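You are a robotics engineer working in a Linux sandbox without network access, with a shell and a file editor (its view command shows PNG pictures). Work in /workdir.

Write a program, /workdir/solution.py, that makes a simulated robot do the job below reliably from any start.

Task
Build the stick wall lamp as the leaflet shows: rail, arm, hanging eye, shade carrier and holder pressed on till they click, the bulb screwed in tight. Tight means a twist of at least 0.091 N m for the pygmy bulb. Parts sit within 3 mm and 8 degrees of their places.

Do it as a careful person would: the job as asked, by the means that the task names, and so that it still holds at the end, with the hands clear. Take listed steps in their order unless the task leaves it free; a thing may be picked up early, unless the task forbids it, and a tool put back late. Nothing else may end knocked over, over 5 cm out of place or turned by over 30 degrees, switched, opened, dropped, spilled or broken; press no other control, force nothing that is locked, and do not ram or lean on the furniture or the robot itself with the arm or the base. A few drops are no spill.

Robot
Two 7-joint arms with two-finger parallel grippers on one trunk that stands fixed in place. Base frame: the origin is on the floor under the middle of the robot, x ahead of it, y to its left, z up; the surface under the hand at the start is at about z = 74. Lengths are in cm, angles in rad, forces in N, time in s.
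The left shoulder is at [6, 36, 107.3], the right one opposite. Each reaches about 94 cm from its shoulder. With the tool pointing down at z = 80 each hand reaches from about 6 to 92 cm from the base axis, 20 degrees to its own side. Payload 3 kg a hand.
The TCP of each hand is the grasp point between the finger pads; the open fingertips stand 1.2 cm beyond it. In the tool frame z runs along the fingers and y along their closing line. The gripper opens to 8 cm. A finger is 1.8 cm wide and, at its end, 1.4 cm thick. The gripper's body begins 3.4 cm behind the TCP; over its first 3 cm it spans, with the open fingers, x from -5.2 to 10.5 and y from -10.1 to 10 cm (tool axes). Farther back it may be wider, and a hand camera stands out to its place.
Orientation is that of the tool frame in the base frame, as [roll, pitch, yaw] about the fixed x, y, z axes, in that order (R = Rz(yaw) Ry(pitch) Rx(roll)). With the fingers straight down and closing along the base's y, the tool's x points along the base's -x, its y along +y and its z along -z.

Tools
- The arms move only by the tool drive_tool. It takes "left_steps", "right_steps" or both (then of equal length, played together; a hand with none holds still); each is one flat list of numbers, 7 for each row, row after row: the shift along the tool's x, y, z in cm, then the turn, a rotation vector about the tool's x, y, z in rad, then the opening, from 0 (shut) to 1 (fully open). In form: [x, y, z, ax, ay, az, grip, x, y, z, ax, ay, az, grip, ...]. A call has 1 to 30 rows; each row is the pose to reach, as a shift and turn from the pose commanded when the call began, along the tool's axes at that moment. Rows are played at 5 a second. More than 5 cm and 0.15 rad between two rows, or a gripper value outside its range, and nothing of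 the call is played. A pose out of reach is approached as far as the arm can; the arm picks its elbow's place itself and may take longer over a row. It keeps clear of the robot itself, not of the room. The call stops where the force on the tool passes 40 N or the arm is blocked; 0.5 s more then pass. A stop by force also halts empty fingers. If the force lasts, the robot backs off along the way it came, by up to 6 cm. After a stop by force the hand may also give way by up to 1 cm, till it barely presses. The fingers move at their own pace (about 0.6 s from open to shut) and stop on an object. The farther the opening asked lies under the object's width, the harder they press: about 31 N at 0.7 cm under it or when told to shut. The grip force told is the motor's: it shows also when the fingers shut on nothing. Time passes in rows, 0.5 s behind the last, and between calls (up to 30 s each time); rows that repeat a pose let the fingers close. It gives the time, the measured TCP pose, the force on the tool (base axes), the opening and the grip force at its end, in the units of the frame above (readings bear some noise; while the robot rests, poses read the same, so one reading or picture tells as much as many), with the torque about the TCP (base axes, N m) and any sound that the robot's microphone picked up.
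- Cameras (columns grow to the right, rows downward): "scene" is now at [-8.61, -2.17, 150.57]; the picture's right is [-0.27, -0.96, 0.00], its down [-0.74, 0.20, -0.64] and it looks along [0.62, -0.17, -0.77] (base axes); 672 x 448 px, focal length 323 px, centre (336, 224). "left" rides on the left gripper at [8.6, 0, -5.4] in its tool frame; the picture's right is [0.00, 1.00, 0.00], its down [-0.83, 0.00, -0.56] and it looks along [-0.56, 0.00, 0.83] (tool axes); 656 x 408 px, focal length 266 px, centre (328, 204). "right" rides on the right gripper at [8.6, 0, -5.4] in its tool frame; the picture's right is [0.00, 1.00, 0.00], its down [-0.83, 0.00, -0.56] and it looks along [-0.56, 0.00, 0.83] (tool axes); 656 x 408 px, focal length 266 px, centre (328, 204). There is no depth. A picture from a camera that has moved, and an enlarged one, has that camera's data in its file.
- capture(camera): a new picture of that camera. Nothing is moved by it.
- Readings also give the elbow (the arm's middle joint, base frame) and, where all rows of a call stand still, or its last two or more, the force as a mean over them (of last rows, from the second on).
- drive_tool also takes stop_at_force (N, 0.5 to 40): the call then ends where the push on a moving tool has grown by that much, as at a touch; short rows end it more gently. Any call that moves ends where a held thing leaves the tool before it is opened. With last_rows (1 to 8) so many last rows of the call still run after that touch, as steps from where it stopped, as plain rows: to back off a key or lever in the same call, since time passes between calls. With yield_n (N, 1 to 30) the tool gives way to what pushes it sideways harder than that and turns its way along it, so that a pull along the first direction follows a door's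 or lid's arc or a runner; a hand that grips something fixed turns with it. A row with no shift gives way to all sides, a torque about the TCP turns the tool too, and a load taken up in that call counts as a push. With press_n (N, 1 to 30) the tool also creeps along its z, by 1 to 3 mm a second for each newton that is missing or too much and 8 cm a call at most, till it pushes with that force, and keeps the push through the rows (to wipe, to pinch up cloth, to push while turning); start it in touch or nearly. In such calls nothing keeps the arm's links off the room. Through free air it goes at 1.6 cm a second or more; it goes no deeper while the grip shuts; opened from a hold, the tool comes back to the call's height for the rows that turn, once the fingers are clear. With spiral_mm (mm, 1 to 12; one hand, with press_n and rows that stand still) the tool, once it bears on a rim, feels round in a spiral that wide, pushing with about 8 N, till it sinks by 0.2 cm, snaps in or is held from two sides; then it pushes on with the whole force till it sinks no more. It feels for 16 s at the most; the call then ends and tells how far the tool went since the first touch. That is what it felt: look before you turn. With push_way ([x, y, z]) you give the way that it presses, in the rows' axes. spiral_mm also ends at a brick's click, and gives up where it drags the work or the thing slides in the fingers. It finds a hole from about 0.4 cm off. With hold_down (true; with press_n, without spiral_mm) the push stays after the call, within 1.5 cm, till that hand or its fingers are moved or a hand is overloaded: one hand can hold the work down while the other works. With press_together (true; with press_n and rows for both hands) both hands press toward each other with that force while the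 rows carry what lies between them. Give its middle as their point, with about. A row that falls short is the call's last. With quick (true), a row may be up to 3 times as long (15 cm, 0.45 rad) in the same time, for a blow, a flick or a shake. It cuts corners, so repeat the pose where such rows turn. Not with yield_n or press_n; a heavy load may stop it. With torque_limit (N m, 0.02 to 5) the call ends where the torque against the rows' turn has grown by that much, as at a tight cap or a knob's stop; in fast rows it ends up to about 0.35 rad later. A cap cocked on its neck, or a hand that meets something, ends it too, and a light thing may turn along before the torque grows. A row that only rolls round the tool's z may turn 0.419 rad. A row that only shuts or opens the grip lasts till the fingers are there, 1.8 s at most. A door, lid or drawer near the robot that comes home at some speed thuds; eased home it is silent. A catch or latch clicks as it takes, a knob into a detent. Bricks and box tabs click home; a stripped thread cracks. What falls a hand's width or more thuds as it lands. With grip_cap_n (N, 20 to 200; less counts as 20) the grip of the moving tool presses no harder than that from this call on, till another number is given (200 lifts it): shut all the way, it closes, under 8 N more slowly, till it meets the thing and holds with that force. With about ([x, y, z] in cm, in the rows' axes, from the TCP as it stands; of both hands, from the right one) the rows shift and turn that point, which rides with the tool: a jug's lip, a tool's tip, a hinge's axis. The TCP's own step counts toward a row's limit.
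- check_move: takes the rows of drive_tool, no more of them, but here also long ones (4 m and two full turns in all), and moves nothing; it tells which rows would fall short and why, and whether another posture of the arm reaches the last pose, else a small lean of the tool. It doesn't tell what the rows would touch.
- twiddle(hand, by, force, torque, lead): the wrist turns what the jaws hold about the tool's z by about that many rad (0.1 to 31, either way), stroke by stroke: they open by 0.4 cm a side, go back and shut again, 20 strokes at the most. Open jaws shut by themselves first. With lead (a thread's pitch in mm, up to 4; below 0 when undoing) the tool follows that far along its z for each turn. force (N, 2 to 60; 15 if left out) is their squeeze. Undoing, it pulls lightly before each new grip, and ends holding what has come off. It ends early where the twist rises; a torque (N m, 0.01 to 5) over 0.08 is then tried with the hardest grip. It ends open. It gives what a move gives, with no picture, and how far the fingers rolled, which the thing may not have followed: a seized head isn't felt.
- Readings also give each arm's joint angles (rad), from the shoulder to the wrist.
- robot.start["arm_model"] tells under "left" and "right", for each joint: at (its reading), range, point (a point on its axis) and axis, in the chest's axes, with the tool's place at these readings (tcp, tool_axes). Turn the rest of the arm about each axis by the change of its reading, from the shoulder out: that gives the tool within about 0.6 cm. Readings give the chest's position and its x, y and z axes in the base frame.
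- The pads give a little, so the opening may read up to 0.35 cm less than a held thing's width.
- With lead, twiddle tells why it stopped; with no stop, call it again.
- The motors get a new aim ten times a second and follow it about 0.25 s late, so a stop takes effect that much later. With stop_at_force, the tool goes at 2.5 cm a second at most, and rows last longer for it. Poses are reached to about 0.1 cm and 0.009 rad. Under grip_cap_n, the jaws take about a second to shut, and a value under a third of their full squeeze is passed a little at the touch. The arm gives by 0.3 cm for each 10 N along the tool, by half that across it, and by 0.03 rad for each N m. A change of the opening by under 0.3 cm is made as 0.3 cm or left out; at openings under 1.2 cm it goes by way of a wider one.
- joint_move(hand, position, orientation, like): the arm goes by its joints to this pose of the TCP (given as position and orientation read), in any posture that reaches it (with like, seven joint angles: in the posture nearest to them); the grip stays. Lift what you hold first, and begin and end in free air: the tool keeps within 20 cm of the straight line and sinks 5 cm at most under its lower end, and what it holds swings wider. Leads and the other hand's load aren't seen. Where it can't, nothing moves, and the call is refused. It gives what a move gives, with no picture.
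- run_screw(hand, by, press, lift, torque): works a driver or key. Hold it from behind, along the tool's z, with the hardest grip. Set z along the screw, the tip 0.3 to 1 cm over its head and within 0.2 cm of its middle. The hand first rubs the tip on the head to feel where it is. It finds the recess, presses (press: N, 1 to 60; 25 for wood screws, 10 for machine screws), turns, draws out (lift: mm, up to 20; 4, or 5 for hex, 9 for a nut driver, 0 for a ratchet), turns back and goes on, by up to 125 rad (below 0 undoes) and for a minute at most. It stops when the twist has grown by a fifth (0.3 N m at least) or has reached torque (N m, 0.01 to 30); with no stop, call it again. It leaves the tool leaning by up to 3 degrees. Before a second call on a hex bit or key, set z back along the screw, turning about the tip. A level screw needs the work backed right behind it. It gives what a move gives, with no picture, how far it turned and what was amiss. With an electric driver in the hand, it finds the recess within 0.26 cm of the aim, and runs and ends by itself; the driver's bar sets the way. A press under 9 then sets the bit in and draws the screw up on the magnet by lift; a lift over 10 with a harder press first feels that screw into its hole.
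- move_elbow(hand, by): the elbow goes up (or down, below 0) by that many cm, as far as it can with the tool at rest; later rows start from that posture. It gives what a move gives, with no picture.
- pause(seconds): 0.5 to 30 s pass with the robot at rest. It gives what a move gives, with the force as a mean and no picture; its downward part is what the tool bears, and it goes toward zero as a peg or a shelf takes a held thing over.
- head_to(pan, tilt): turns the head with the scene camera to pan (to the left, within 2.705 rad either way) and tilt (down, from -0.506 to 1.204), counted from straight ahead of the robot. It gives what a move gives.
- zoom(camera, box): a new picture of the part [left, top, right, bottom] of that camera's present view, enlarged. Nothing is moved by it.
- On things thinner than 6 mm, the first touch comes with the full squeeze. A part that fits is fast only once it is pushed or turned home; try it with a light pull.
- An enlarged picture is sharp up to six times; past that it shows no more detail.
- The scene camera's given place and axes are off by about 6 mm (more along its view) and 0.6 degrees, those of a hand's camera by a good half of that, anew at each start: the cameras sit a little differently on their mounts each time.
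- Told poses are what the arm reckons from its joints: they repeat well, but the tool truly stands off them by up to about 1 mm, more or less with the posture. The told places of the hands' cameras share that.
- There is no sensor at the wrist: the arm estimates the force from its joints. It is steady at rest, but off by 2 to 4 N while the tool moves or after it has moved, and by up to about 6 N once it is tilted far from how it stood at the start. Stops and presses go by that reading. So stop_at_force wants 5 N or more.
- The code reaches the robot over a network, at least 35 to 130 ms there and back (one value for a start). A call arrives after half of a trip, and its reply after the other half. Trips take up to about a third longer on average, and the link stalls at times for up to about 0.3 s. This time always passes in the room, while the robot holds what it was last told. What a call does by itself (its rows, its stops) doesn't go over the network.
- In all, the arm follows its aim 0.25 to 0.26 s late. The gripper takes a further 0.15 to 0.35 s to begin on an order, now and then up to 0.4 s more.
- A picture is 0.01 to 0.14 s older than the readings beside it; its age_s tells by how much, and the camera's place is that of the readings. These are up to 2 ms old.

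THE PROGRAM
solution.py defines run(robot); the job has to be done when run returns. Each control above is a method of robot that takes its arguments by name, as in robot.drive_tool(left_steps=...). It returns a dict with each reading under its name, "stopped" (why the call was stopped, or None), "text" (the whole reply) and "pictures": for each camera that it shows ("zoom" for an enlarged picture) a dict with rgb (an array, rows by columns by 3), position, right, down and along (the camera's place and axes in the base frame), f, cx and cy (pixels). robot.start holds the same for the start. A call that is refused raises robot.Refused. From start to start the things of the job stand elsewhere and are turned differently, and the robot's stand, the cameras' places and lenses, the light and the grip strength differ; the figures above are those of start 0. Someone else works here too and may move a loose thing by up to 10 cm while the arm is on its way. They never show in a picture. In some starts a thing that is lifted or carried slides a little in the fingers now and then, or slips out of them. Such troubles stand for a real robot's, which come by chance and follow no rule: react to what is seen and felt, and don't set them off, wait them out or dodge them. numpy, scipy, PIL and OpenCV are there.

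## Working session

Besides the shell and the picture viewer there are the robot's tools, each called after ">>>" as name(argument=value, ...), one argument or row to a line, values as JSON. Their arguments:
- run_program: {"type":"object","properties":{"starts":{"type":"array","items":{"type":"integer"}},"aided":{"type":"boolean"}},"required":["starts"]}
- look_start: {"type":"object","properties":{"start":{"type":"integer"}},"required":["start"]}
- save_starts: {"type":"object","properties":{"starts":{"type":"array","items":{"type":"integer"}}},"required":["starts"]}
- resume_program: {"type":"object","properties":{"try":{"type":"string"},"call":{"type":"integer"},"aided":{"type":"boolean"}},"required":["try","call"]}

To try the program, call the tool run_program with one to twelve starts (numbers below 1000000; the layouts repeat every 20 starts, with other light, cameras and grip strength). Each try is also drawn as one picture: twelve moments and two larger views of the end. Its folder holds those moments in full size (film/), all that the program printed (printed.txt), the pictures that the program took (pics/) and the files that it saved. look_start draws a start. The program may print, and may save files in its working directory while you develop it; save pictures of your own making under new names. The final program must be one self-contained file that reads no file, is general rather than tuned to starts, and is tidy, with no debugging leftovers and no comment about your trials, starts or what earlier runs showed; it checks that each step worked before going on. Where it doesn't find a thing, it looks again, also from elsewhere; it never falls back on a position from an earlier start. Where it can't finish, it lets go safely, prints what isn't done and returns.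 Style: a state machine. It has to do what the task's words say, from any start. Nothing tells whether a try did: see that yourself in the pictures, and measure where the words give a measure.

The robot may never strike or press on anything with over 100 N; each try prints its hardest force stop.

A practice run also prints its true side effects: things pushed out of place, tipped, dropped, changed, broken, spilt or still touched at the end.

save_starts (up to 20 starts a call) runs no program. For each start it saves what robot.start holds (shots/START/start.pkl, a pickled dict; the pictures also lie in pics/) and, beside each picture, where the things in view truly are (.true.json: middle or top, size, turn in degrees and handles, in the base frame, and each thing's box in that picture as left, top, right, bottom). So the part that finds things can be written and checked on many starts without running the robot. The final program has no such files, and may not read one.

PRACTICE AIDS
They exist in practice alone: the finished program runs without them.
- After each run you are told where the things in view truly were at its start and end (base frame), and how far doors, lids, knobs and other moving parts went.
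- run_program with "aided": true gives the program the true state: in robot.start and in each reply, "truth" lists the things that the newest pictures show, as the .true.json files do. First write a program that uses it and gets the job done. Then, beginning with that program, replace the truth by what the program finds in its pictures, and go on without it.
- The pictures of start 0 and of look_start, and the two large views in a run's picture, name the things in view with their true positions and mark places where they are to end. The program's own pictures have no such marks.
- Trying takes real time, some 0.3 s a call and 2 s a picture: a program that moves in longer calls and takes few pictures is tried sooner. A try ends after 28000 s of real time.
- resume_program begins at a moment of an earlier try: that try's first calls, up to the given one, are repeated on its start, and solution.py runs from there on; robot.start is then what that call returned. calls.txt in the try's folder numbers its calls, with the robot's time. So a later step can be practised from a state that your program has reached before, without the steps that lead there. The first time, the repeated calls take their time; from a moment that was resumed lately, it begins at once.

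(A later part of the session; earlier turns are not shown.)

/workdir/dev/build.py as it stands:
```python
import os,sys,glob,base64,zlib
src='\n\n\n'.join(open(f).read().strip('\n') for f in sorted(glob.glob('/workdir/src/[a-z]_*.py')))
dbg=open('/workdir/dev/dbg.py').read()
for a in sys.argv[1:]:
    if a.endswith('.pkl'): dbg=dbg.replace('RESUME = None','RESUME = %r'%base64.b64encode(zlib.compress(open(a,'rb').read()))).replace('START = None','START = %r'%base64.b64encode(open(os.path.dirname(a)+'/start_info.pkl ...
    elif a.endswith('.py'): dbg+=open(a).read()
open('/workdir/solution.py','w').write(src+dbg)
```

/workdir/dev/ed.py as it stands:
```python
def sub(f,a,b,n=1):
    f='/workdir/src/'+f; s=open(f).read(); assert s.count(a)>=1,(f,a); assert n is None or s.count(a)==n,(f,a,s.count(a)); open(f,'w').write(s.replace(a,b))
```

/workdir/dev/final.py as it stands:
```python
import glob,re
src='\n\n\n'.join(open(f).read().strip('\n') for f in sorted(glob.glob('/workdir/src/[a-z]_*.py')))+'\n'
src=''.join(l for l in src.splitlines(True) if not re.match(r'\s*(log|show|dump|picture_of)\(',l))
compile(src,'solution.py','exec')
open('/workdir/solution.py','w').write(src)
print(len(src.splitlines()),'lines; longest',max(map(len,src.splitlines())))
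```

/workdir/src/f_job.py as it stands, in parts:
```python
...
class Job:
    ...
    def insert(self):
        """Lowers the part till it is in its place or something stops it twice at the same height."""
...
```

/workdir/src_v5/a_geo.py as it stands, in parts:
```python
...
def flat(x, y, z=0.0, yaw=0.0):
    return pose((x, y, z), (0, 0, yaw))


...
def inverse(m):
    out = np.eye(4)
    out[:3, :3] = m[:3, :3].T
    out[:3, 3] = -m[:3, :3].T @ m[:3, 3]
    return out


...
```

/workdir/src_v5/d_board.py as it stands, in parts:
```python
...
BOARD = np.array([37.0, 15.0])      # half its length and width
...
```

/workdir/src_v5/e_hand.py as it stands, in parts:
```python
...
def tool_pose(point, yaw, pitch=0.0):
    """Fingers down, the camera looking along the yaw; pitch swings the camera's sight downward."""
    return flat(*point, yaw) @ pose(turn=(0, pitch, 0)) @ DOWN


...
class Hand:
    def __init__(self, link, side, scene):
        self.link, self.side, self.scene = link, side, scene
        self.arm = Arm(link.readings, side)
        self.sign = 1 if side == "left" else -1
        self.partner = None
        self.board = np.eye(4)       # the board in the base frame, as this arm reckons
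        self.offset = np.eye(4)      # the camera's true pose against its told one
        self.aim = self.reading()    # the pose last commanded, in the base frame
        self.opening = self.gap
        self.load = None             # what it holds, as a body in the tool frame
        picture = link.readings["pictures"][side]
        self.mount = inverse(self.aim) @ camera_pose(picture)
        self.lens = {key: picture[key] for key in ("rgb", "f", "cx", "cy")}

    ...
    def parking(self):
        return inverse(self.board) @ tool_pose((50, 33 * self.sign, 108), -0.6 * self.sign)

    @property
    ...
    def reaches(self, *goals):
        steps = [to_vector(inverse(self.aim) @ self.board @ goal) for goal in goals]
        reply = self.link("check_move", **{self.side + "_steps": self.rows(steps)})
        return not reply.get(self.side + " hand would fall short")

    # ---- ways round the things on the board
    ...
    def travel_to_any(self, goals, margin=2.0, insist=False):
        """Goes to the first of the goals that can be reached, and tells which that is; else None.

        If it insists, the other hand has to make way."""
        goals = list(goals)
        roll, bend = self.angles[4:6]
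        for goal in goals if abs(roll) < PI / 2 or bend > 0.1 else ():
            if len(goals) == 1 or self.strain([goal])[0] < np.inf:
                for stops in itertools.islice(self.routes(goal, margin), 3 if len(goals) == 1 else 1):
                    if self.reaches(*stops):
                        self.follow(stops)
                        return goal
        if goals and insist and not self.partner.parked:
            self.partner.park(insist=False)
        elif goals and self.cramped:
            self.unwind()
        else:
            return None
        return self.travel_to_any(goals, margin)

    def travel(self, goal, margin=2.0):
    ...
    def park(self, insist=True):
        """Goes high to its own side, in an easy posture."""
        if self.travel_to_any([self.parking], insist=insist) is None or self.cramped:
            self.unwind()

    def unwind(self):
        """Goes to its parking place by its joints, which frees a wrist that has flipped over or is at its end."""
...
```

```bash
cd /workdir && cp -r src src_v6 && cat dev/dbg.py | sed -n 1,140p; cat src/a_geo.py
```

```text
# ======================= development hooks
import pickle, base64, zlib, time, sys, traceback
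np.set_printoptions(precision=3, suppress=True, linewidth=200)
_N = [0]; _CALLS = [0]
def dump(n, views): pickle.dump([dict(rgb=v.rgb.astype(np.uint8), f=v.f, cx=v.centre[0], cy=v.centre[1], C=v.camera, bl=[(b.shape.source, b.pose) for b in v.blockers]) for v in views], open('d%03d_%s.pkl' % (_CALLS[0], n), 'wb'))
def log(*a): print(*a)
def picture_of(n, a): cv2.imwrite('p%03d_%s.png' % (_CALLS[0], n), cv2.resize((a.T[::-1].clip(0, 1) ** .5 * 255).astype(np.uint8), None, fx=3, fy=3))
def describe(p):
    d = lambda h: h and '%s c%.1f lean %.2f sw %.2f w %.2f at %s' % (h.hand.side, h.cost, np.arccos(min(1, -h.tool[2, 2])), h.hand.swing(h.tool), h.grasp.width, h.grasp.pose[:3, 3].round(1))
    return '%s -> %s %s' % (d(p.pick), d(p.seat), '' if p.meeting is None else to_vector(p.meeting).round(1))
def _overlay(view, bodies):
    im = np.ascontiguousarray(view.rgb.astype(np.uint8))
    for b in bodies:
        P, px, n, sc, L = visible_edges(view, b, [o for o in bodies if o is not b])
        if not len(P): continue
        off, cl = nearest_edges(view, px, n, max(1.5, 0.06 * np.median(sc)))
        for p, o, c, s in zip(px, off, cl, sc):
            col = (0, 0, 255) if c > .3 and abs(o / s) < .03 else (255, 0, 0) if c > .3 else (255, 0, 255)
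            cv2.circle(im, tuple(int(x) for x in (p - .5) * 16), 14, col, -1, cv2.LINE_AA, 4)
    return im[::-1, ::-1]
def show(name, views, bodies):
    _N[0] += 1
    cv2.imwrite('o%02d_%s.jpg' % (_N[0], name.replace(' ', '_')), np.hstack([_overlay(v, bodies) for v in views])[..., ::-1], [1, 92])
_KINDS = {k.name: k for k in [PLATE] + [s[0] for s in STEPS]}
class _P(pickle.Pickler):
    def persistent_id(self, o):
        if isinstance(o, Kind): return ('k', o.name)
        if isinstance(o, Shape):
            for k in _KINDS.values():
                if o is k.shape: return ('s', k.name)
            return ('n', o.source)
        if isinstance(o, Hand): return ('h', o.side)
        if isinstance(o, (Body, Item, Scene, Plan, Hold, Grasp)):
            return ('o', type(o).__name__, id(o), dict(o.__dict__))
class _U(pickle.Unpickler):
    seen = {}
    def persistent_load(self, p):
        if p[0] == 'k': return _KINDS[p[1]]
        if p[0] == 's': return _KINDS[p[1]].shape
        if p[0] == 'n': return Shape(*p[1])
        if p[0] == 'h': return self.hands[p[1] == 'right']
        if p[2] not in self.seen:
            cls = globals()[p[1]]; o = cls.__new__(cls)
            o.__dict__.update(p[3]); self.seen[p[2]] = o
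        return self.seen[p[2]]
_TRUE = {}; _BUSY = [""]
_call0 = Link.__call__
def _call(self, control, **a):
    _CALLS[0] += 1
    r = _call0(self, control, **a)
    for t in r.get('truth', []):
        old = _TRUE.setdefault(t['name'], [])
        d = lambda o: np.abs(np.r_[np.subtract(o['centre'], t['centre']) / 0.45, ((o['yaw'] - t['yaw'] + 180) % 360 - 180) / 4.5, (o['tilt'] - t['tilt']) / 4.5]).max()
        if not any(d(o) < 1 for o in old):
            if len(old) >= 1 + ('brace' in t['name']) and t['name'].split()[-1] not in _BUSY[0]:
                print('   CHANGE call', _CALLS[0], t['name'], t['centre'], t['yaw'], t['tilt'], 'was', old[-1]['centre'], old[-1]['yaw'], old[-1]['tilt'])
            old.append(t)
    if r.get('heard'): print('   heard', r['heard'], _CALLS[0], control)
    if r.get('stopped') and 'changed by as much' not in r['stopped']: print('   stopped', r['stopped'][:250])
    if control == 'check_move' and 'short' in r['text']: print('   check', r['text'][28:260])
    return r
Link.__call__ = _call
_go0 = Hand.go
def _go(self, goal, *a, **k):
    try: return _go0(self, goal, *a, **k)
    except Trouble as t:
        if 'short' in str(t):
            print('   short', to_vector(goal), self.link.readings[self.side + '_joint angles']); self.reaches(goal)
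        raise
Hand.go = _go
_SKIP = ('link', 'lens', 'partner', 'scene', 'arm')
def _wrap(name):
    f = getattr(Job, name)
    def g(self):
        d = dict(state=name, job={k: v for k, v in self.__dict__.items() if k not in ('link', 'hands', 'views', 'survey')}, calls=_CALLS[0], clicks=self.link.clicks, hands=[{k: v for k, v in h.__dict__.items() if k not in _SKIP} for h in self.hands])
        with open('st_%03d_%d_%s.pkl' % (_CALLS[0], len(self.scene.placed), name), 'wb') as fh: _P(fh).dump(d)
        _BUSY[0] = self.kind.name if self.scene.undone and name not in ('survey', 'approach', 'search', 'hunt') else ''
        _STATE[0] = name
        try: return f(self)
        except SETBACKS[1:]: traceback.print_exc(file=sys.stdout, limit=-3); raise
    g.__name__ = name
    setattr(Job, name, g)
_STATE = ['']
_src = [n for n in Job.__dict__ if callable(Job.__dict__[n])]
for _n in _src[_src.index('survey'):]:
    if Job.__dict__[_n].__code__.co_argcount == 1: _wrap(_n)
def tru(link, *names):
    out = {}
    for cam in ('scene', 'left', 'right'):
        r = _call0(link, 'capture', camera=cam); _CALLS[0] += 1
        for t in r.get('truth', []): out[t['name'] + str(round(t['centre'][0]) if 'brace' in t['name'] else '')] = t
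    print('  TRUE', '; '.join('%s %s y%s t%s z%s' % (n.split()[-1], t['centre'][:2], t['yaw'], t['tilt'], t['foot_top_z'][0]) for n, t in out.items() if not names or any(x in n for x in names)))
RESUME = None
START = None
def run(robot):
    import io
    t0 = time.time()
    if RESUME:
        pics = {s: dict(rgb=np.zeros((408, 656, 3), np.uint8), f=266.2, cx=328, cy=204, position=[0, 0, 0], right=[1, 0, 0], down=[0, 1, 0], along=[0, 0, 1]) for s in ('left', 'right')}
        st = dict(robot.start if 'left_position' in robot.start else robot.pause(seconds=0.5)); st['pictures'] = pics
        old = pickle.loads(base64.b64decode(START))
        st.update({k: old[k] for k in ('arm_model', 'chest position', 'chest axes')})
        for s in pics: pics[s].update(old['lens'][s])
        class R:
            start = st
            def __getattr__(s, n): return getattr(robot, n)
        job = Job(R()); _U.hands = job.hands
        d = _U(io.BytesIO(zlib.decompress(base64.b64decode(RESUME)))).load()
        job.__dict__.update(d['job']); _CALLS[0] = d['calls'] + ('left_position' not in robot.start); job.link.clicks = d['clicks']
        for h, v in zip(job.hands, d['hands']): h.__dict__.update(v); h.scene = job.scene
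        first = getattr(job, d['state']); real = job.survey
        def once():
            job.survey = real
            return first()
        job.survey = once
    else:
        job = Job(robot)
        old = {k: robot.start[k] for k in ('arm_model', 'chest position', 'chest axes')}
        old['lens'] = {h.side: {k: h.lens[k] for k in ('f', 'cx', 'cy')} for h in job.hands}
    pickle.dump(old, open('start_info.pkl', 'wb'))
    try: job.run()
    except Exception: traceback.print_exc(file=sys.stdout, limit=-3)
    print("-" * 1400)
    print('real time %.0f cpu %.0f' % (time.time() - t0, time.process_time()))
"""Builds the stick wall lamp with two arms.

Lengths are in cm.  Unless said otherwise, poses are 4x4 matrices in the frame of the craft
board: origin in the middle of its top, x along its long side to the robot's right, y away
from the robot, z up.
"""
import itertools
from dataclasses import dataclass, field
from functools import cached_property, lru_cache

import cv2
import numpy as np
from scipy import ndimage
from scipy.optimize import least_squares
from scipy.spatial import ConvexHull
from scipy.spatial.transform import Rotation

PI = np.pi
X, Y, Z = np.eye(3)


# ---------------------------------------------------------------------------- poses

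def pose(shift=(0, 0, 0), turn=(0, 0, 0)):
    m = np.eye(4)
    m[:3, :3] = Rotation.from_rotvec(turn).as_matrix()
    m[:3, 3] = shift
    return m


def flat(x, y, z=0.0, yaw=0.0):
    return pose((x, y, z), (0, 0, yaw))


def from_vector(v):
    return pose(v[:3], v[3:6])


def to_vector(m):
    return np.r_[m[:3, 3], Rotation.from_matrix(m[:3, :3]).as_rotvec()]


def inverse(m):
    out = np.eye(4)
    out[:3, :3] = m[:3, :3].T
    out[:3, 3] = -m[:3, :3].T @ m[:3, 3]
    return out


def apply(m, points):
    return np.asarray(points, float) @ m[:3, :3].T + m[:3, 3]


def apart(a, b):
    """Distance and angle between two poses."""
    v = to_vector(inverse(a) @ b)
    return np.linalg.norm(v[:3]), np.linalg.norm(v[3:])


def between(a, b, share):
    return a @ from_vector(to_vector(inverse(a) @ b) * share)


def raised(m, height):
    return flat(0, 0, height) @ m


def backed(m, distance):
    return m @ pose((0, 0, -distance))


def aligning(a, b):
    """The least turn that takes direction a to direction b."""
    return pose(turn=Rotation.align_vectors([b], [a])[0].as_rotvec())


def axes_at(point, y, z):
    """The pose with this y axis whose z axis comes nearest to z."""
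    m = pose(point)
    x = unit(np.cross(y, z))
    m[:3, :3] = np.c_[x, y, np.cross(x, y)]
    return m


def yaw_of(m):
    return np.arctan2(m[1, 0], m[0, 0])


def unit(v):
    return v / np.maximum(np.linalg.norm(v, axis=-1, keepdims=True), 1e-9)


def lattice(*axes):
    return np.stack(np.meshgrid(*axes, indexing="ij"), -1).reshape(-1, len(axes))


def span(reach, step):
    n = int(np.ceil(reach / step - 1e-6))
    return np.arange(-n, n + 1) * step
```

```bash
cd /workdir && grep -n "^BOARD" src/*.py && cat dev/ed.py && python3 - <<'E'
import sys; sys.path.insert(0,'dev')
from ed import sub
sub('e_hand.py','''        self.load = None             # what it holds, as a body in the tool frame
''','''        self.load = None             # what it holds, as a body in the tool frame
        self.hemmed = False          # whether the other arm was in the way that was checked last
        self.aloof = False           # whether it parks farther out, having been in the other arm's way
''')
sub('e_hand.py','''        return inverse(self.board) @ tool_pose((50, 33 * self.sign, 108), -0.6 * self.sign)
''','''        place = inverse(self.board) @ tool_pose((50, 33 * self.sign, 108), -0.6 * self.sign)
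        return flat(-self.sign * self.aloof * max(0, BOARD[0] + 6 - abs(place[0, 3])), 0) @ place
''')
sub('e_hand.py','''        return not reply.get(self.side + " hand would fall short")
''','''        short = reply.get(self.side + " hand would fall short")
        self.hemmed = "other arm" in str(short)
        return not short
''')
sub('e_hand.py','''        elif goals and self.cramped:
            self.unwind()
''','''        elif goals and self.cramped:
            self.unwind()
        elif goals and self.hemmed and self.partner.parked and not self.partner.aloof:
            self.partner.aloof = True
            self.partner.park(insist=False)
''')
E
python3 dev/build.py runs/051_start73/st_845_8_carry.pkl
```

```text
src/d_board.py:3:BOARD = np.array([37.0, 15.0])      # half its length and width
src/d_board.py:5:BOARD_RIM = Shape([box(-37, 37, -15, 15, -0.015, 0)], step=0.5)
def sub(f,a,b,n=1):
    f='/workdir/src/'+f; s=open(f).read(); assert s.count(a)>=1,(f,a); assert n is None or s.count(a)==n,(f,a,s.count(a)); open(f,'w').write(s.replace(a,b))
```

>>> resume_program(
  try="051_start73",
  call=845,
)

```text
start 73: the program ran to its end; ended at 1485 s after 68 calls; force stops 0; side effects: none; picture: runs/052_start73/film.png
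truly, at the start (base frame, cm): slatted back plate middle [47.1, -7.3, 76.6], turned -92.0 degrees; triangle brace middle [46.2, 11.3, 79.1], turned -92.0 degrees; triangle brace middle [53.2, 11.1, 79.1], turned -92.0 degrees; drum shade middle [49.6, -36.9, 81.6], turned -92.0 degrees; notched rail middle [37.3, 13.6, 77.2], turned -92.0 degrees; forked arm middle [52.0, 21.6, 81.8], turned -92.0 degrees; hanging eye middle [41.6, 24.2, 76.5], turned -92.0 degrees; shade carrier middle [37.0, -25.9, 77.2], turned -92.0 degrees; ribbed bulb holder middle [49.0, -26.3, 78.1], turned -92.0 degrees; pygmy bulb middle [36.6, -36.4, 79.1], turned -92.0 degrees; green craft board middle [45.1, -7.2, 76.1], turned -92.0 degrees; stick wall lamp leaflet middle [75.1, -0.4, 87.3], turned -92.0 degrees
truly, at the end (base frame, cm): slatted back plate middle [46.7, -7.2, 76.6], turned -92.0 degrees; triangle brace middle [45.8, -1.2, 79.7], turned -92.0 degrees; triangle brace middle [48.2, -1.2, 79.7], turned -92.0 degrees; drum shade middle [46.9, -3.2, 94.5], turned -69.0 degrees; notched rail middle [46.8, -5.9, 77.0], turned -92.0 degrees; forked arm middle [46.9, -3.2, 82.5], turned -92.0 degrees; hanging eye middle [47.2, 3.8, 77.1], turned -92.0 degrees; shade carrier middle [46.9, -3.2, 88.5], turned -92.0 degrees; ribbed bulb holder middle [46.9, -3.2, 91.1], turned -1.0 degrees; pygmy bulb middle [46.9, -3.1, 94.3], turned 140.0 degrees
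m would meet the other arm; short by 11.5 cm and 0.0 rad; another posture of the arm reaches the last pose)
measure: slid [-0.102  0.029 -0.088 -0.005  0.003 -0.001] sup 0.79/205 lamp [-0.041  1.671  0.019  0.002 -0.002  0.004] sup 0.55/199
off [-0.104 -0.171 10.346 -0.002 -0.004 -0.015]
measure: slid [-0.002  0.019 -0.025 -0.    -0.001  0.004] sup 0.83/171 lamp [-0.05   1.656  0.03   0.001 -0.002  0.002] sup 0.70/131
off [-0.06  -0.047  1.983 -0.001  0.005 -0.001]
in [-0.097  0.034  0.013 -0.003  0.004 -0.001] [1.9, -0.4, 5.0] 5
inspect (array([ 0.081, -0.016, -0.007, -0.002, -0.007,  0.001]), '0.81/194') lamp [-0.027  1.654  0.003] 0.71
inspect (array([-0.029, -0.013, -0.012, -0.001, -0.001,  0.002]), '0.83/40') (array([-0.014,  0.039, -0.003,  0.133, -0.004, -0.001]), '0.80/54') lamp [-0.068  1.57  -0.01 ] 0.72
straighten [-5.815 -0.011  5.64  -2.498 -0.001 -1.902]
inspect (array([-0.04 , -0.013,  0.003, -0.   ,  0.002,  0.003]), '0.86/40') (array([-0.043,  0.029, -0.033,  0.001,  0.002, -0.001]), '0.79/57') lamp [-0.103  1.553 -0.009] 0.74
The lamp is built.
-------------------------------------------------------------------------------------------------------------------------------------------------------------------------------------------------------------------------------------------------------------------------------------------------------------------------------------------------------------------------------------------------------------------------------------------------------------------------------------------------------------------------------------------------------------------------------------------------------------------------------------------------------------------------------------------------------------------------------------------------------------------------------------------------------------------------------------------------------------------------------------------------------------------------------------------------------------------------------------------------------------------------------------------------------------------------------------------------------------------------------------------------------------------------------------------------------------------------------------------------------------------------------------------------------------------------------------------------------------------------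-------------------------------------------------------------------------------
real time 87 cpu 16
```

```bash
cd /workdir && python3 dev/final.py && python3 dev/lint.py; cp solution.py dev/final_3.py; wc -l solution.py; grep -n "log(\|show(\|dump(\|pickle\|open(" solution.py
```

```text
2235 lines; longest 120
unused global _
undefined set()
2235 solution.py
458:        r, g, b = np.moveaxis(np.log(cv2.GaussianBlur(self.rgb, (0, 0), 0.7) + 5), -1, 0)
675:    profile = view.sample(np.log(view.rgb.sum(2) + 10), patch).mean(2).astype(float)
814:        light = np.log(cv2.GaussianBlur(view.rgb.mean(2), (0, 0), 0.8) + 20)
```

>>> run_program(
  starts=[210,211,212,213,214,215,216,217,218,219],
)

```text
start 210: the program ran to its end; ended at 608 s after 398 calls; force stops 0; side effects: none; picture: runs/053_start210/film.png
truly, at the start (base frame, cm): slatted back plate middle [51.4, 3.0, 76.6], turned -90.0 degrees; triangle brace middle [49.9, 21.5, 79.1], turned -90.0 degrees; triangle brace middle [56.9, 21.5, 79.1], turned -90.0 degrees; drum shade middle [54.9, -26.5, 81.6], turned -90.0 degrees; notched rail middle [40.9, 23.5, 77.2], turned -90.0 degrees; forked arm middle [55.4, 32.0, 81.8], turned -90.0 degrees; hanging eye middle [44.9, 34.2, 76.5], turned -90.0 degrees; shade carrier middle [41.9, -16.0, 77.2], turned -90.0 degrees; ribbed bulb holder middle [53.9, -16.0, 78.1], turned -90.0 degrees; pygmy bulb middle [41.9, -26.5, 79.1], turned -90.0 degrees; green craft board middle [49.4, 3.0, 76.1], turned -90.0 degrees; stick wall lamp leaflet middle [80.7, 10.0, 87.3], turned -101.0 degrees
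truly, at the end (base frame, cm): slatted back plate middle [51.4, 3.2, 76.6], turned -91.0 degrees; triangle brace middle [50.3, 9.1, 79.7], turned -91.0 degrees; triangle brace middle [52.7, 9.1, 79.7], turned -91.0 degrees; drum shade middle [51.5, 7.2, 94.5], turned -92.0 degrees; notched rail middle [51.4, 4.5, 77.0], turned -91.0 degrees; forked arm middle [51.5, 7.2, 82.5], turned -91.0 degrees; hanging eye middle [51.6, 14.2, 77.1], turned -91.0 degrees; shade carrier middle [51.5, 7.2, 88.5], turned -92.0 degrees; ribbed bulb holder middle [51.5, 7.2, 91.1], turned -92.0 degrees; green craft board middle [49.4, 3.0, 76.1], turned -90.0 degrees
The lamp is built.

start 211: the program ran to its end; ended at 993 s after 636 calls; force stops 0; side effects: none; picture: runs/053_start211/film.png
truly, at the start (base frame, cm): slatted back plate middle [47.1, 0.2, 76.6], turned -93.0 degrees; triangle brace middle [46.4, 18.7, 79.1], turned -93.0 degrees; triangle brace middle [53.4, 18.4, 79.1], turned -93.0 degrees; drum shade middle [49.3, -29.5, 81.6], turned -93.0 degrees; notched rail middle [37.5, 21.1, 77.2], turned -93.0 degrees; forked arm middle [52.4, 29.0, 81.8], turned -93.0 degrees; hanging eye middle [42.0, 31.7, 76.5], turned -93.0 degrees; shade carrier middle [36.8, -18.4, 77.2], turned -93.0 degrees; ribbed bulb holder middle [48.8, -18.9, 78.1], turned -93.0 degrees; pygmy bulb middle [36.3, -28.9, 79.1], turned -93.0 degrees; green craft board middle [45.1, 0.3, 76.1], turned -93.0 degrees; stick wall lamp leaflet middle [79.2, 6.8, 87.3], turned -97.0 degrees
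truly, at the end (base frame, cm): slatted back plate middle [47.0, 0.0, 76.6], turned -94.0 degrees; triangle brace middle [46.2, 6.0, 79.7], turned -94.0 degrees; triangle brace middle [48.6, 5.9, 79.7], turned -93.0 degrees; drum shade middle [47.2, 4.0, 94.5], turned 177.0 degrees; notched rail middle [47.1, 1.3, 77.0], turned -94.0 degrees; forked arm middle [47.3, 4.0, 82.5], turned -93.0 degrees; hanging eye middle [47.7, 11.0, 77.1], turned -93.0 degrees; shade carrier middle [47.3, 4.0, 88.5], turned -93.0 degrees; ribbed bulb holder middle [47.3, 4.0, 91.1], turned -93.0 degrees; pygmy bulb middle [47.3, 4.0, 94.3], turned 131.0 degrees
Setback: the hanging eye slipped out of the left hand
Setback: the shade slipped out of the right hand
The lamp is built.

start 212: the program ran to its end; ended at 646 s after 421 calls; force stops 0; side effects: none; picture: runs/053_start212/film.png
truly, at the start (base frame, cm): slatted back plate middle [53.1, -11.3, 76.6], turned -93.0 degrees; triangle brace middle [52.5, 7.2, 79.1], turned -93.0 degrees; triangle brace middle [59.5, 6.9, 79.1], turned -93.0 degrees; drum shade middle [55.0, -41.0, 81.6], turned -93.0 degrees; notched rail middle [43.7, 9.7, 77.2], turned -93.0 degrees; forked arm middle [58.6, 17.4, 81.8], turned -93.0 degrees; hanging eye middle [48.2, 20.2, 76.5], turned -93.0 degrees; shade carrier middle [42.6, -29.8, 77.2], turned -93.0 degrees; ribbed bulb holder middle [54.6, -30.4, 78.1], turned -93.0 degrees; pygmy bulb middle [42.0, -40.3, 79.1], turned -93.0 degrees; stick wall lamp leaflet middle [82.1, -12.6, 87.3], turned -98.0 degrees; green craft board middle [51.1, -11.2, 76.1], turned -93.0 degrees
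truly, at the end (base frame, cm): slatted back plate middle [53.4, -11.5, 76.6], turned -94.0 degrees; triangle brace middle [52.6, -5.5, 79.7], turned -94.0 degrees; triangle brace middle [55.0, -5.6, 79.7], turned -94.0 degrees; drum shade middle [53.7, -7.5, 94.5], turned -94.0 degrees; notched rail middle [53.5, -10.2, 77.0], turned -94.0 degrees; forked arm middle [53.7, -7.5, 82.5], turned -94.0 degrees; hanging eye middle [54.2, -0.5, 77.1], turned -94.0 degrees; shade carrier middle [53.7, -7.5, 88.5], turned -94.0 degrees; ribbed bulb holder middle [53.7, -7.5, 91.1], turned -95.0 degrees; green craft board middle [51.1, -11.2, 76.1], turned -93.0 degrees
The lamp is built.

start 213: the program ran to its end; ended at 618 s after 397 calls; force stops 0; side effects: none; picture: runs/053_start213/film.png
truly, at the start (base frame, cm): slatted back plate middle [47.1, -7.3, 76.6], turned -92.0 degrees; triangle brace middle [46.2, 11.3, 79.1], turned -92.0 degrees; triangle brace middle [53.2, 11.1, 79.1], turned -92.0 degrees; drum shade middle [49.6, -36.9, 81.6], turned -92.0 degrees; notched rail middle [37.3, 13.6, 77.2], turned -92.0 degrees; forked arm middle [52.0, 21.6, 81.8], turned -92.0 degrees; hanging eye middle [41.6, 24.2, 76.5], turned -92.0 degrees; shade carrier middle [37.0, -25.9, 77.2], turned -92.0 degrees; ribbed bulb holder middle [49.0, -26.3, 78.1], turned -92.0 degrees; pygmy bulb middle [36.6, -36.4, 79.1], turned -92.0 degrees; stick wall lamp leaflet middle [75.1, -0.4, 87.3], turned -92.0 degrees; green craft board middle [45.1, -7.2, 76.1], turned -92.0 degrees
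truly, at the end (base frame, cm): slatted back plate middle [47.2, -7.4, 76.6], turned -92.0 degrees; triangle brace middle [46.2, -1.4, 79.7], turned -92.0 degrees; triangle brace middle [48.6, -1.4, 79.7], turned -92.0 degrees; drum shade middle [47.3, -3.4, 94.5], turned -92.0 degrees; notched rail middle [47.2, -6.1, 77.0], turned -92.0 degrees; forked arm middle [47.3, -3.4, 82.5], turned -92.0 degrees; hanging eye middle [47.5, 3.6, 77.1], turned -92.0 degrees; shade carrier middle [47.3, -3.4, 88.5], turned -92.0 degrees; ribbed bulb holder middle [47.3, -3.4, 91.1], turned -92.0 degrees; green craft board middle [45.1, -7.2, 76.1], turned -92.0 degrees
The lamp is built.

start 214: the program ran to its end; ended at 627 s after 396 calls; force stops 0; side effects: none; picture: runs/053_start214/film.png
truly, at the start (base frame, cm): slatted back plate middle [46.8, -11.4, 76.6], turned -93.0 degrees; triangle brace middle [46.2, 7.1, 79.1], turned -93.0 degrees; triangle brace middle [53.2, 6.8, 79.1], turned -93.0 degrees; drum shade middle [48.9, -41.1, 81.6], turned -93.0 degrees; notched rail middle [37.3, 9.5, 77.2], turned -93.0 degrees; forked arm middle [52.1, 17.3, 81.8], turned -93.0 degrees; hanging eye middle [41.8, 20.1, 76.5], turned -93.0 degrees; shade carrier middle [36.4, -30.0, 77.2], turned -93.0 degrees; ribbed bulb holder middle [48.4, -30.5, 78.1], turned -93.0 degrees; pygmy bulb middle [36.0, -40.5, 79.1], turned -93.0 degrees; stick wall lamp leaflet middle [74.5, -15.1, 87.3], turned -85.0 degrees; green craft board middle [44.8, -11.3, 76.1], turned -93.0 degrees
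truly, at the end (base frame, cm): slatted back plate middle [46.7, -11.4, 76.6], turned -94.0 degrees; triangle brace middle [45.9, -5.4, 79.7], turned -94.0 degrees; triangle brace middle [48.3, -5.6, 79.7], turned -94.0 degrees; drum shade middle [47.0, -7.4, 94.5], turned -93.0 degrees; notched rail middle [46.8, -10.1, 77.0], turned -94.0 degrees; forked arm middle [47.0, -7.4, 82.5], turned -94.0 degrees; hanging eye middle [47.4, -0.4, 77.1], turned -94.0 degrees; shade carrier middle [47.0, -7.4, 88.5], turned -93.0 degrees; ribbed bulb holder middle [47.0, -7.4, 91.1], turned -92.0 degrees; pygmy bulb middle [47.0, -7.4, 94.3], turned -157.0 degrees; stick wall lamp leaflet middle [74.5, -15.1, 87.3], turned -85.0 degrees; green craft board middle [44.8, -11.3, 76.1], turned -93.0 degrees
The lamp is built.

start 215: the program ran to its end; ended at 651 s after 418 calls; force stops 0; side effects: none; picture: runs/053_start215/film.png
truly, at the start (base frame, cm): slatted back plate middle [57.4, -4.1, 76.6], turned -93.0 degrees; triangle brace middle [56.8, 14.5, 79.1], turned -93.0 degrees; triangle brace middle [63.8, 14.1, 79.1], turned -93.0 degrees; drum shade middle [59.4, -33.7, 81.6], turned -93.0 degrees; notched rail middle [47.9, 16.9, 77.2], turned -93.0 degrees; forked arm middle [62.8, 24.7, 81.8], turned -93.0 degrees; hanging eye middle [52.5, 27.4, 76.5], turned -93.0 degrees; shade carrier middle [47.0, -22.6, 77.2], turned -93.0 degrees; ribbed bulb holder middle [59.0, -23.2, 78.1], turned -93.0 degrees; pygmy bulb middle [46.4, -33.1, 79.1], turned -93.0 degrees; green craft board middle [55.4, -4.0, 76.1], turned -93.0 degrees; stick wall lamp leaflet middle [86.3, -11.1, 87.3], turned -87.0 degrees
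truly, at the end (base frame, cm): slatted back plate middle [57.6, -4.0, 76.6], turned -93.0 degrees; triangle brace middle [56.7, 2.0, 79.7], turned -93.0 degrees; triangle brace middle [59.1, 1.9, 79.7], turned -93.0 degrees; drum shade middle [57.8, 0.0, 94.5], turned -93.0 degrees; notched rail middle [57.7, -2.7, 77.0], turned -93.0 degrees; forked arm middle [57.8, 0.0, 82.5], turned -93.0 degrees; hanging eye middle [58.2, 7.0, 77.1], turned -93.0 degrees; shade carrier middle [57.8, 0.0, 88.5], turned -93.0 degrees; ribbed bulb holder middle [57.8, 0.0, 91.1], turned -93.0 degrees; green craft board middle [55.4, -4.0, 76.1], turned -93.0 degrees
The lamp is built.

start 216: the program ran to its end; ended at 821 s after 516 calls; force stops 0; side effects: none; picture: runs/053_start216/film.png
truly, at the start (base frame, cm): slatted back plate middle [46.4, -12.3, 76.6], turned -90.0 degrees; triangle brace middle [44.8, 6.2, 79.1], turned -90.0 degrees; triangle brace middle [51.8, 6.3, 79.1], turned -90.0 degrees; drum shade middle [49.9, -41.7, 81.6], turned -90.0 degrees; notched rail middle [35.8, 8.2, 77.2], turned -90.0 degrees; forked arm middle [50.3, 16.8, 81.8], turned -90.0 degrees; hanging eye middle [39.8, 19.0, 76.5], turned -90.0 degrees; shade carrier middle [36.9, -31.3, 77.2], turned -90.0 degrees; ribbed bulb holder middle [48.9, -31.3, 78.1], turned -90.0 degrees; pygmy bulb middle [36.9, -41.8, 79.1], turned -90.0 degrees; green craft board middle [44.4, -12.3, 76.1], turned -90.0 degrees; stick wall lamp leaflet middle [76.6, -22.1, 87.3], turned -106.0 degrees
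truly, at the end (base frame, cm): slatted back plate middle [46.4, -12.0, 76.6], turned -90.0 degrees; triangle brace middle [45.2, -6.1, 79.7], turned -91.0 degrees; triangle brace middle [47.6, -6.1, 79.7], turned -90.0 degrees; drum shade middle [46.4, -8.0, 94.5], turned -90.0 degrees; notched rail middle [46.4, -10.7, 77.0], turned -90.0 degrees; forked arm middle [46.4, -8.0, 82.5], turned -90.0 degrees; hanging eye middle [46.4, -1.0, 77.1], turned -90.0 degrees; shade carrier middle [46.4, -8.0, 88.5], turned -89.0 degrees; ribbed bulb holder middle [46.4, -8.0, 91.1], turned -89.0 degrees; pygmy bulb middle [46.4, -8.0, 94.3], turned 137.0 degrees; stick wall lamp leaflet middle [76.6, -22.1, 87.3], turned -106.0 degrees; green craft board middle [44.4, -12.3, 76.1], turned -90.0 degrees
Setback: the holder slipped out of the right hand
The lamp is built.

start 217: the program ran to its end; ended at 1123 s after 678 calls; force stops 0; side effects: none; picture: runs/053_start217/film.png
truly, at the start (base frame, cm): slatted back plate middle [46.8, -3.2, 76.6], turned -91.0 degrees; triangle brace middle [45.7, 15.3, 79.1], turned -91.0 degrees; triangle brace middle [52.7, 15.2, 79.1], turned -91.0 degrees; drum shade middle [49.7, -32.8, 81.6], turned -91.0 degrees; notched rail middle [36.7, 17.5, 77.2], turned -91.0 degrees; forked arm middle [51.4, 25.7, 81.8], turned -91.0 degrees; hanging eye middle [40.9, 28.1, 76.5], turned -91.0 degrees; shade carrier middle [36.9, -22.0, 77.2], turned -91.0 degrees; ribbed bulb holder middle [48.9, -22.3, 78.1], turned -91.0 degrees; pygmy bulb middle [36.7, -32.5, 79.1], turned -91.0 degrees; stick wall lamp leaflet middle [77.7, -3.4, 87.3], turned -88.0 degrees; green craft board middle [44.8, -3.2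, 76.1], turned -91.0 degrees
truly, at the end (base frame, cm): slatted back plate middle [46.7, -3.2, 76.6], turned -92.0 degrees; triangle brace middle [45.7, 2.8, 79.7], turned -92.0 degrees; triangle brace middle [48.1, 2.8, 79.7], turned -92.0 degrees; drum shade middle [46.9, 0.8, 94.5], turned -47.0 degrees; notched rail middle [46.7, -1.9, 77.0], turned -92.0 degrees; forked arm middle [46.8, 0.8, 82.5], turned -92.0 degrees; hanging eye middle [47.1, 7.8, 77.1], turned -92.0 degrees; shade carrier middle [46.8, 0.8, 88.5], turned -91.0 degrees; ribbed bulb holder middle [46.8, 0.8, 91.1], turned -91.0 degrees; pygmy bulb middle [46.8, 0.8, 94.3], turned 125.0 degrees; green craft board middle [44.8, -3.2, 76.1], turned -91.0 degrees
Setback: the shade slipped out of the right hand
The lamp is built.

start 218: the program ran to its end; ended at 2154 s after 1227 calls; force stops 0; side effects: none; picture: runs/053_start218/film.png
truly, at the start (base frame, cm): slatted back plate middle [46.6, -7.2, 76.6], turned -91.0 degrees; triangle brace middle [45.5, 11.3, 79.1], turned -91.0 degrees; triangle brace middle [52.5, 11.1, 79.1], turned -91.0 degrees; drum shade middle [49.4, -36.8, 81.6], turned -91.0 degrees; notched rail middle [36.5, 13.5, 77.2], turned -91.0 degrees; forked arm middle [51.2, 21.7, 81.8], turned -91.0 degrees; hanging eye middle [40.8, 24.1, 76.5], turned -91.0 degrees; shade carrier middle [36.6, -26.0, 77.2], turned -91.0 degrees; ribbed bulb holder middle [48.6, -26.3, 78.1], turned -91.0 degrees; pygmy bulb middle [36.4, -36.5, 79.1], turned -91.0 degrees; stick wall lamp leaflet middle [78.5, -2.8, 87.3], turned -95.0 degrees; green craft board middle [44.6, -7.2, 76.1], turned -91.0 degrees
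truly, at the end (base frame, cm): slatted back plate middle [46.6, -7.2, 76.6], turned -91.0 degrees; triangle brace middle [45.5, 11.3, 79.1], turned -91.0 degrees; triangle brace middle [53.7, 4.8, 76.2], turned -84.0 degrees; drum shade middle [49.4, -36.8, 81.6], turned -91.0 degrees; notched rail middle [46.6, -5.9, 77.0], turned -91.0 degrees; forked arm middle [51.2, 21.7, 81.8], turned -91.0 degrees; hanging eye middle [40.8, 24.1, 76.5], turned -91.0 degrees; shade carrier middle [36.6, -26.0, 77.2], turned -91.0 degrees; ribbed bulb holder middle [48.6, -26.3, 78.1], turned -91.0 degrees; pygmy bulb middle [36.4, -36.5, 79.1], turned -91.0 degrees; green craft board middle [44.6, -7.2, 76.1], turned -91.0 degrees
Setback: the brace slipped out of the left hand
Setback: there is no way to take the brace
Setback: there is no way to take the brace
Setback: there is no way to take the brace
Setback: there is no way to take the brace
Setback: there is no way to take the brace
Setback: there is no way to take the brace
Setback: there is no way to take the brace
Setback: there is no way to take the brace
Setback: there is no way to take the brace
Setback: there is no way to take the brace
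Setback: there is no way to take the brace
Setback: there is no way to take the brace
Not done: brace, brace, arm, hanging eye, shade carrier, holder, bulb, shade

start 219: the program ran to its end; ended at 596 s after 395 calls; force stops 0; side effects: none; picture: runs/053_start219/film.png
truly, at the start (base frame, cm): slatted back plate middle [56.4, -7.0, 76.6], turned -90.0 degrees; triangle brace middle [54.9, 11.5, 79.1], turned -90.0 degrees; triangle brace middle [61.9, 11.5, 79.1], turned -90.0 degrees; drum shade middle [59.9, -36.5, 81.6], turned -90.0 degrees; notched rail middle [45.9, 13.5, 77.2], turned -90.0 degrees; forked arm middle [60.4, 22.0, 81.8], turned -90.0 degrees; hanging eye middle [49.9, 24.2, 76.5], turned -90.0 degrees; shade carrier middle [46.9, -26.0, 77.2], turned -90.0 degrees; ribbed bulb holder middle [58.9, -26.0, 78.1], turned -90.0 degrees; pygmy bulb middle [46.9, -36.5, 79.1], turned -90.0 degrees; stick wall lamp leaflet middle [84.8, -7.4, 87.3], turned -91.0 degrees; green craft board middle [54.4, -7.0, 76.1], turned -90.0 degrees
truly, at the end (base frame, cm): slatted back plate middle [56.4, -7.1, 76.6], turned -91.0 degrees; triangle brace middle [55.3, -1.1, 79.7], turned -91.0 degrees; triangle brace middle [57.7, -1.1, 79.7], turned -91.0 degrees; drum shade middle [56.5, -3.1, 94.5], turned -91.0 degrees; notched rail middle [56.5, -5.8, 77.0], turned -91.0 degrees; forked arm middle [56.5, -3.1, 82.5], turned -91.0 degrees; hanging eye middle [56.7, 4.0, 77.1], turned -91.0 degrees; shade carrier middle [56.5, -3.0, 88.5], turned -91.0 degrees; ribbed bulb holder middle [56.5, -3.0, 91.1], turned -91.0 degrees; green craft board middle [54.4, -7.0, 76.1], turned -90.0 degrees
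The lamp is built.
```

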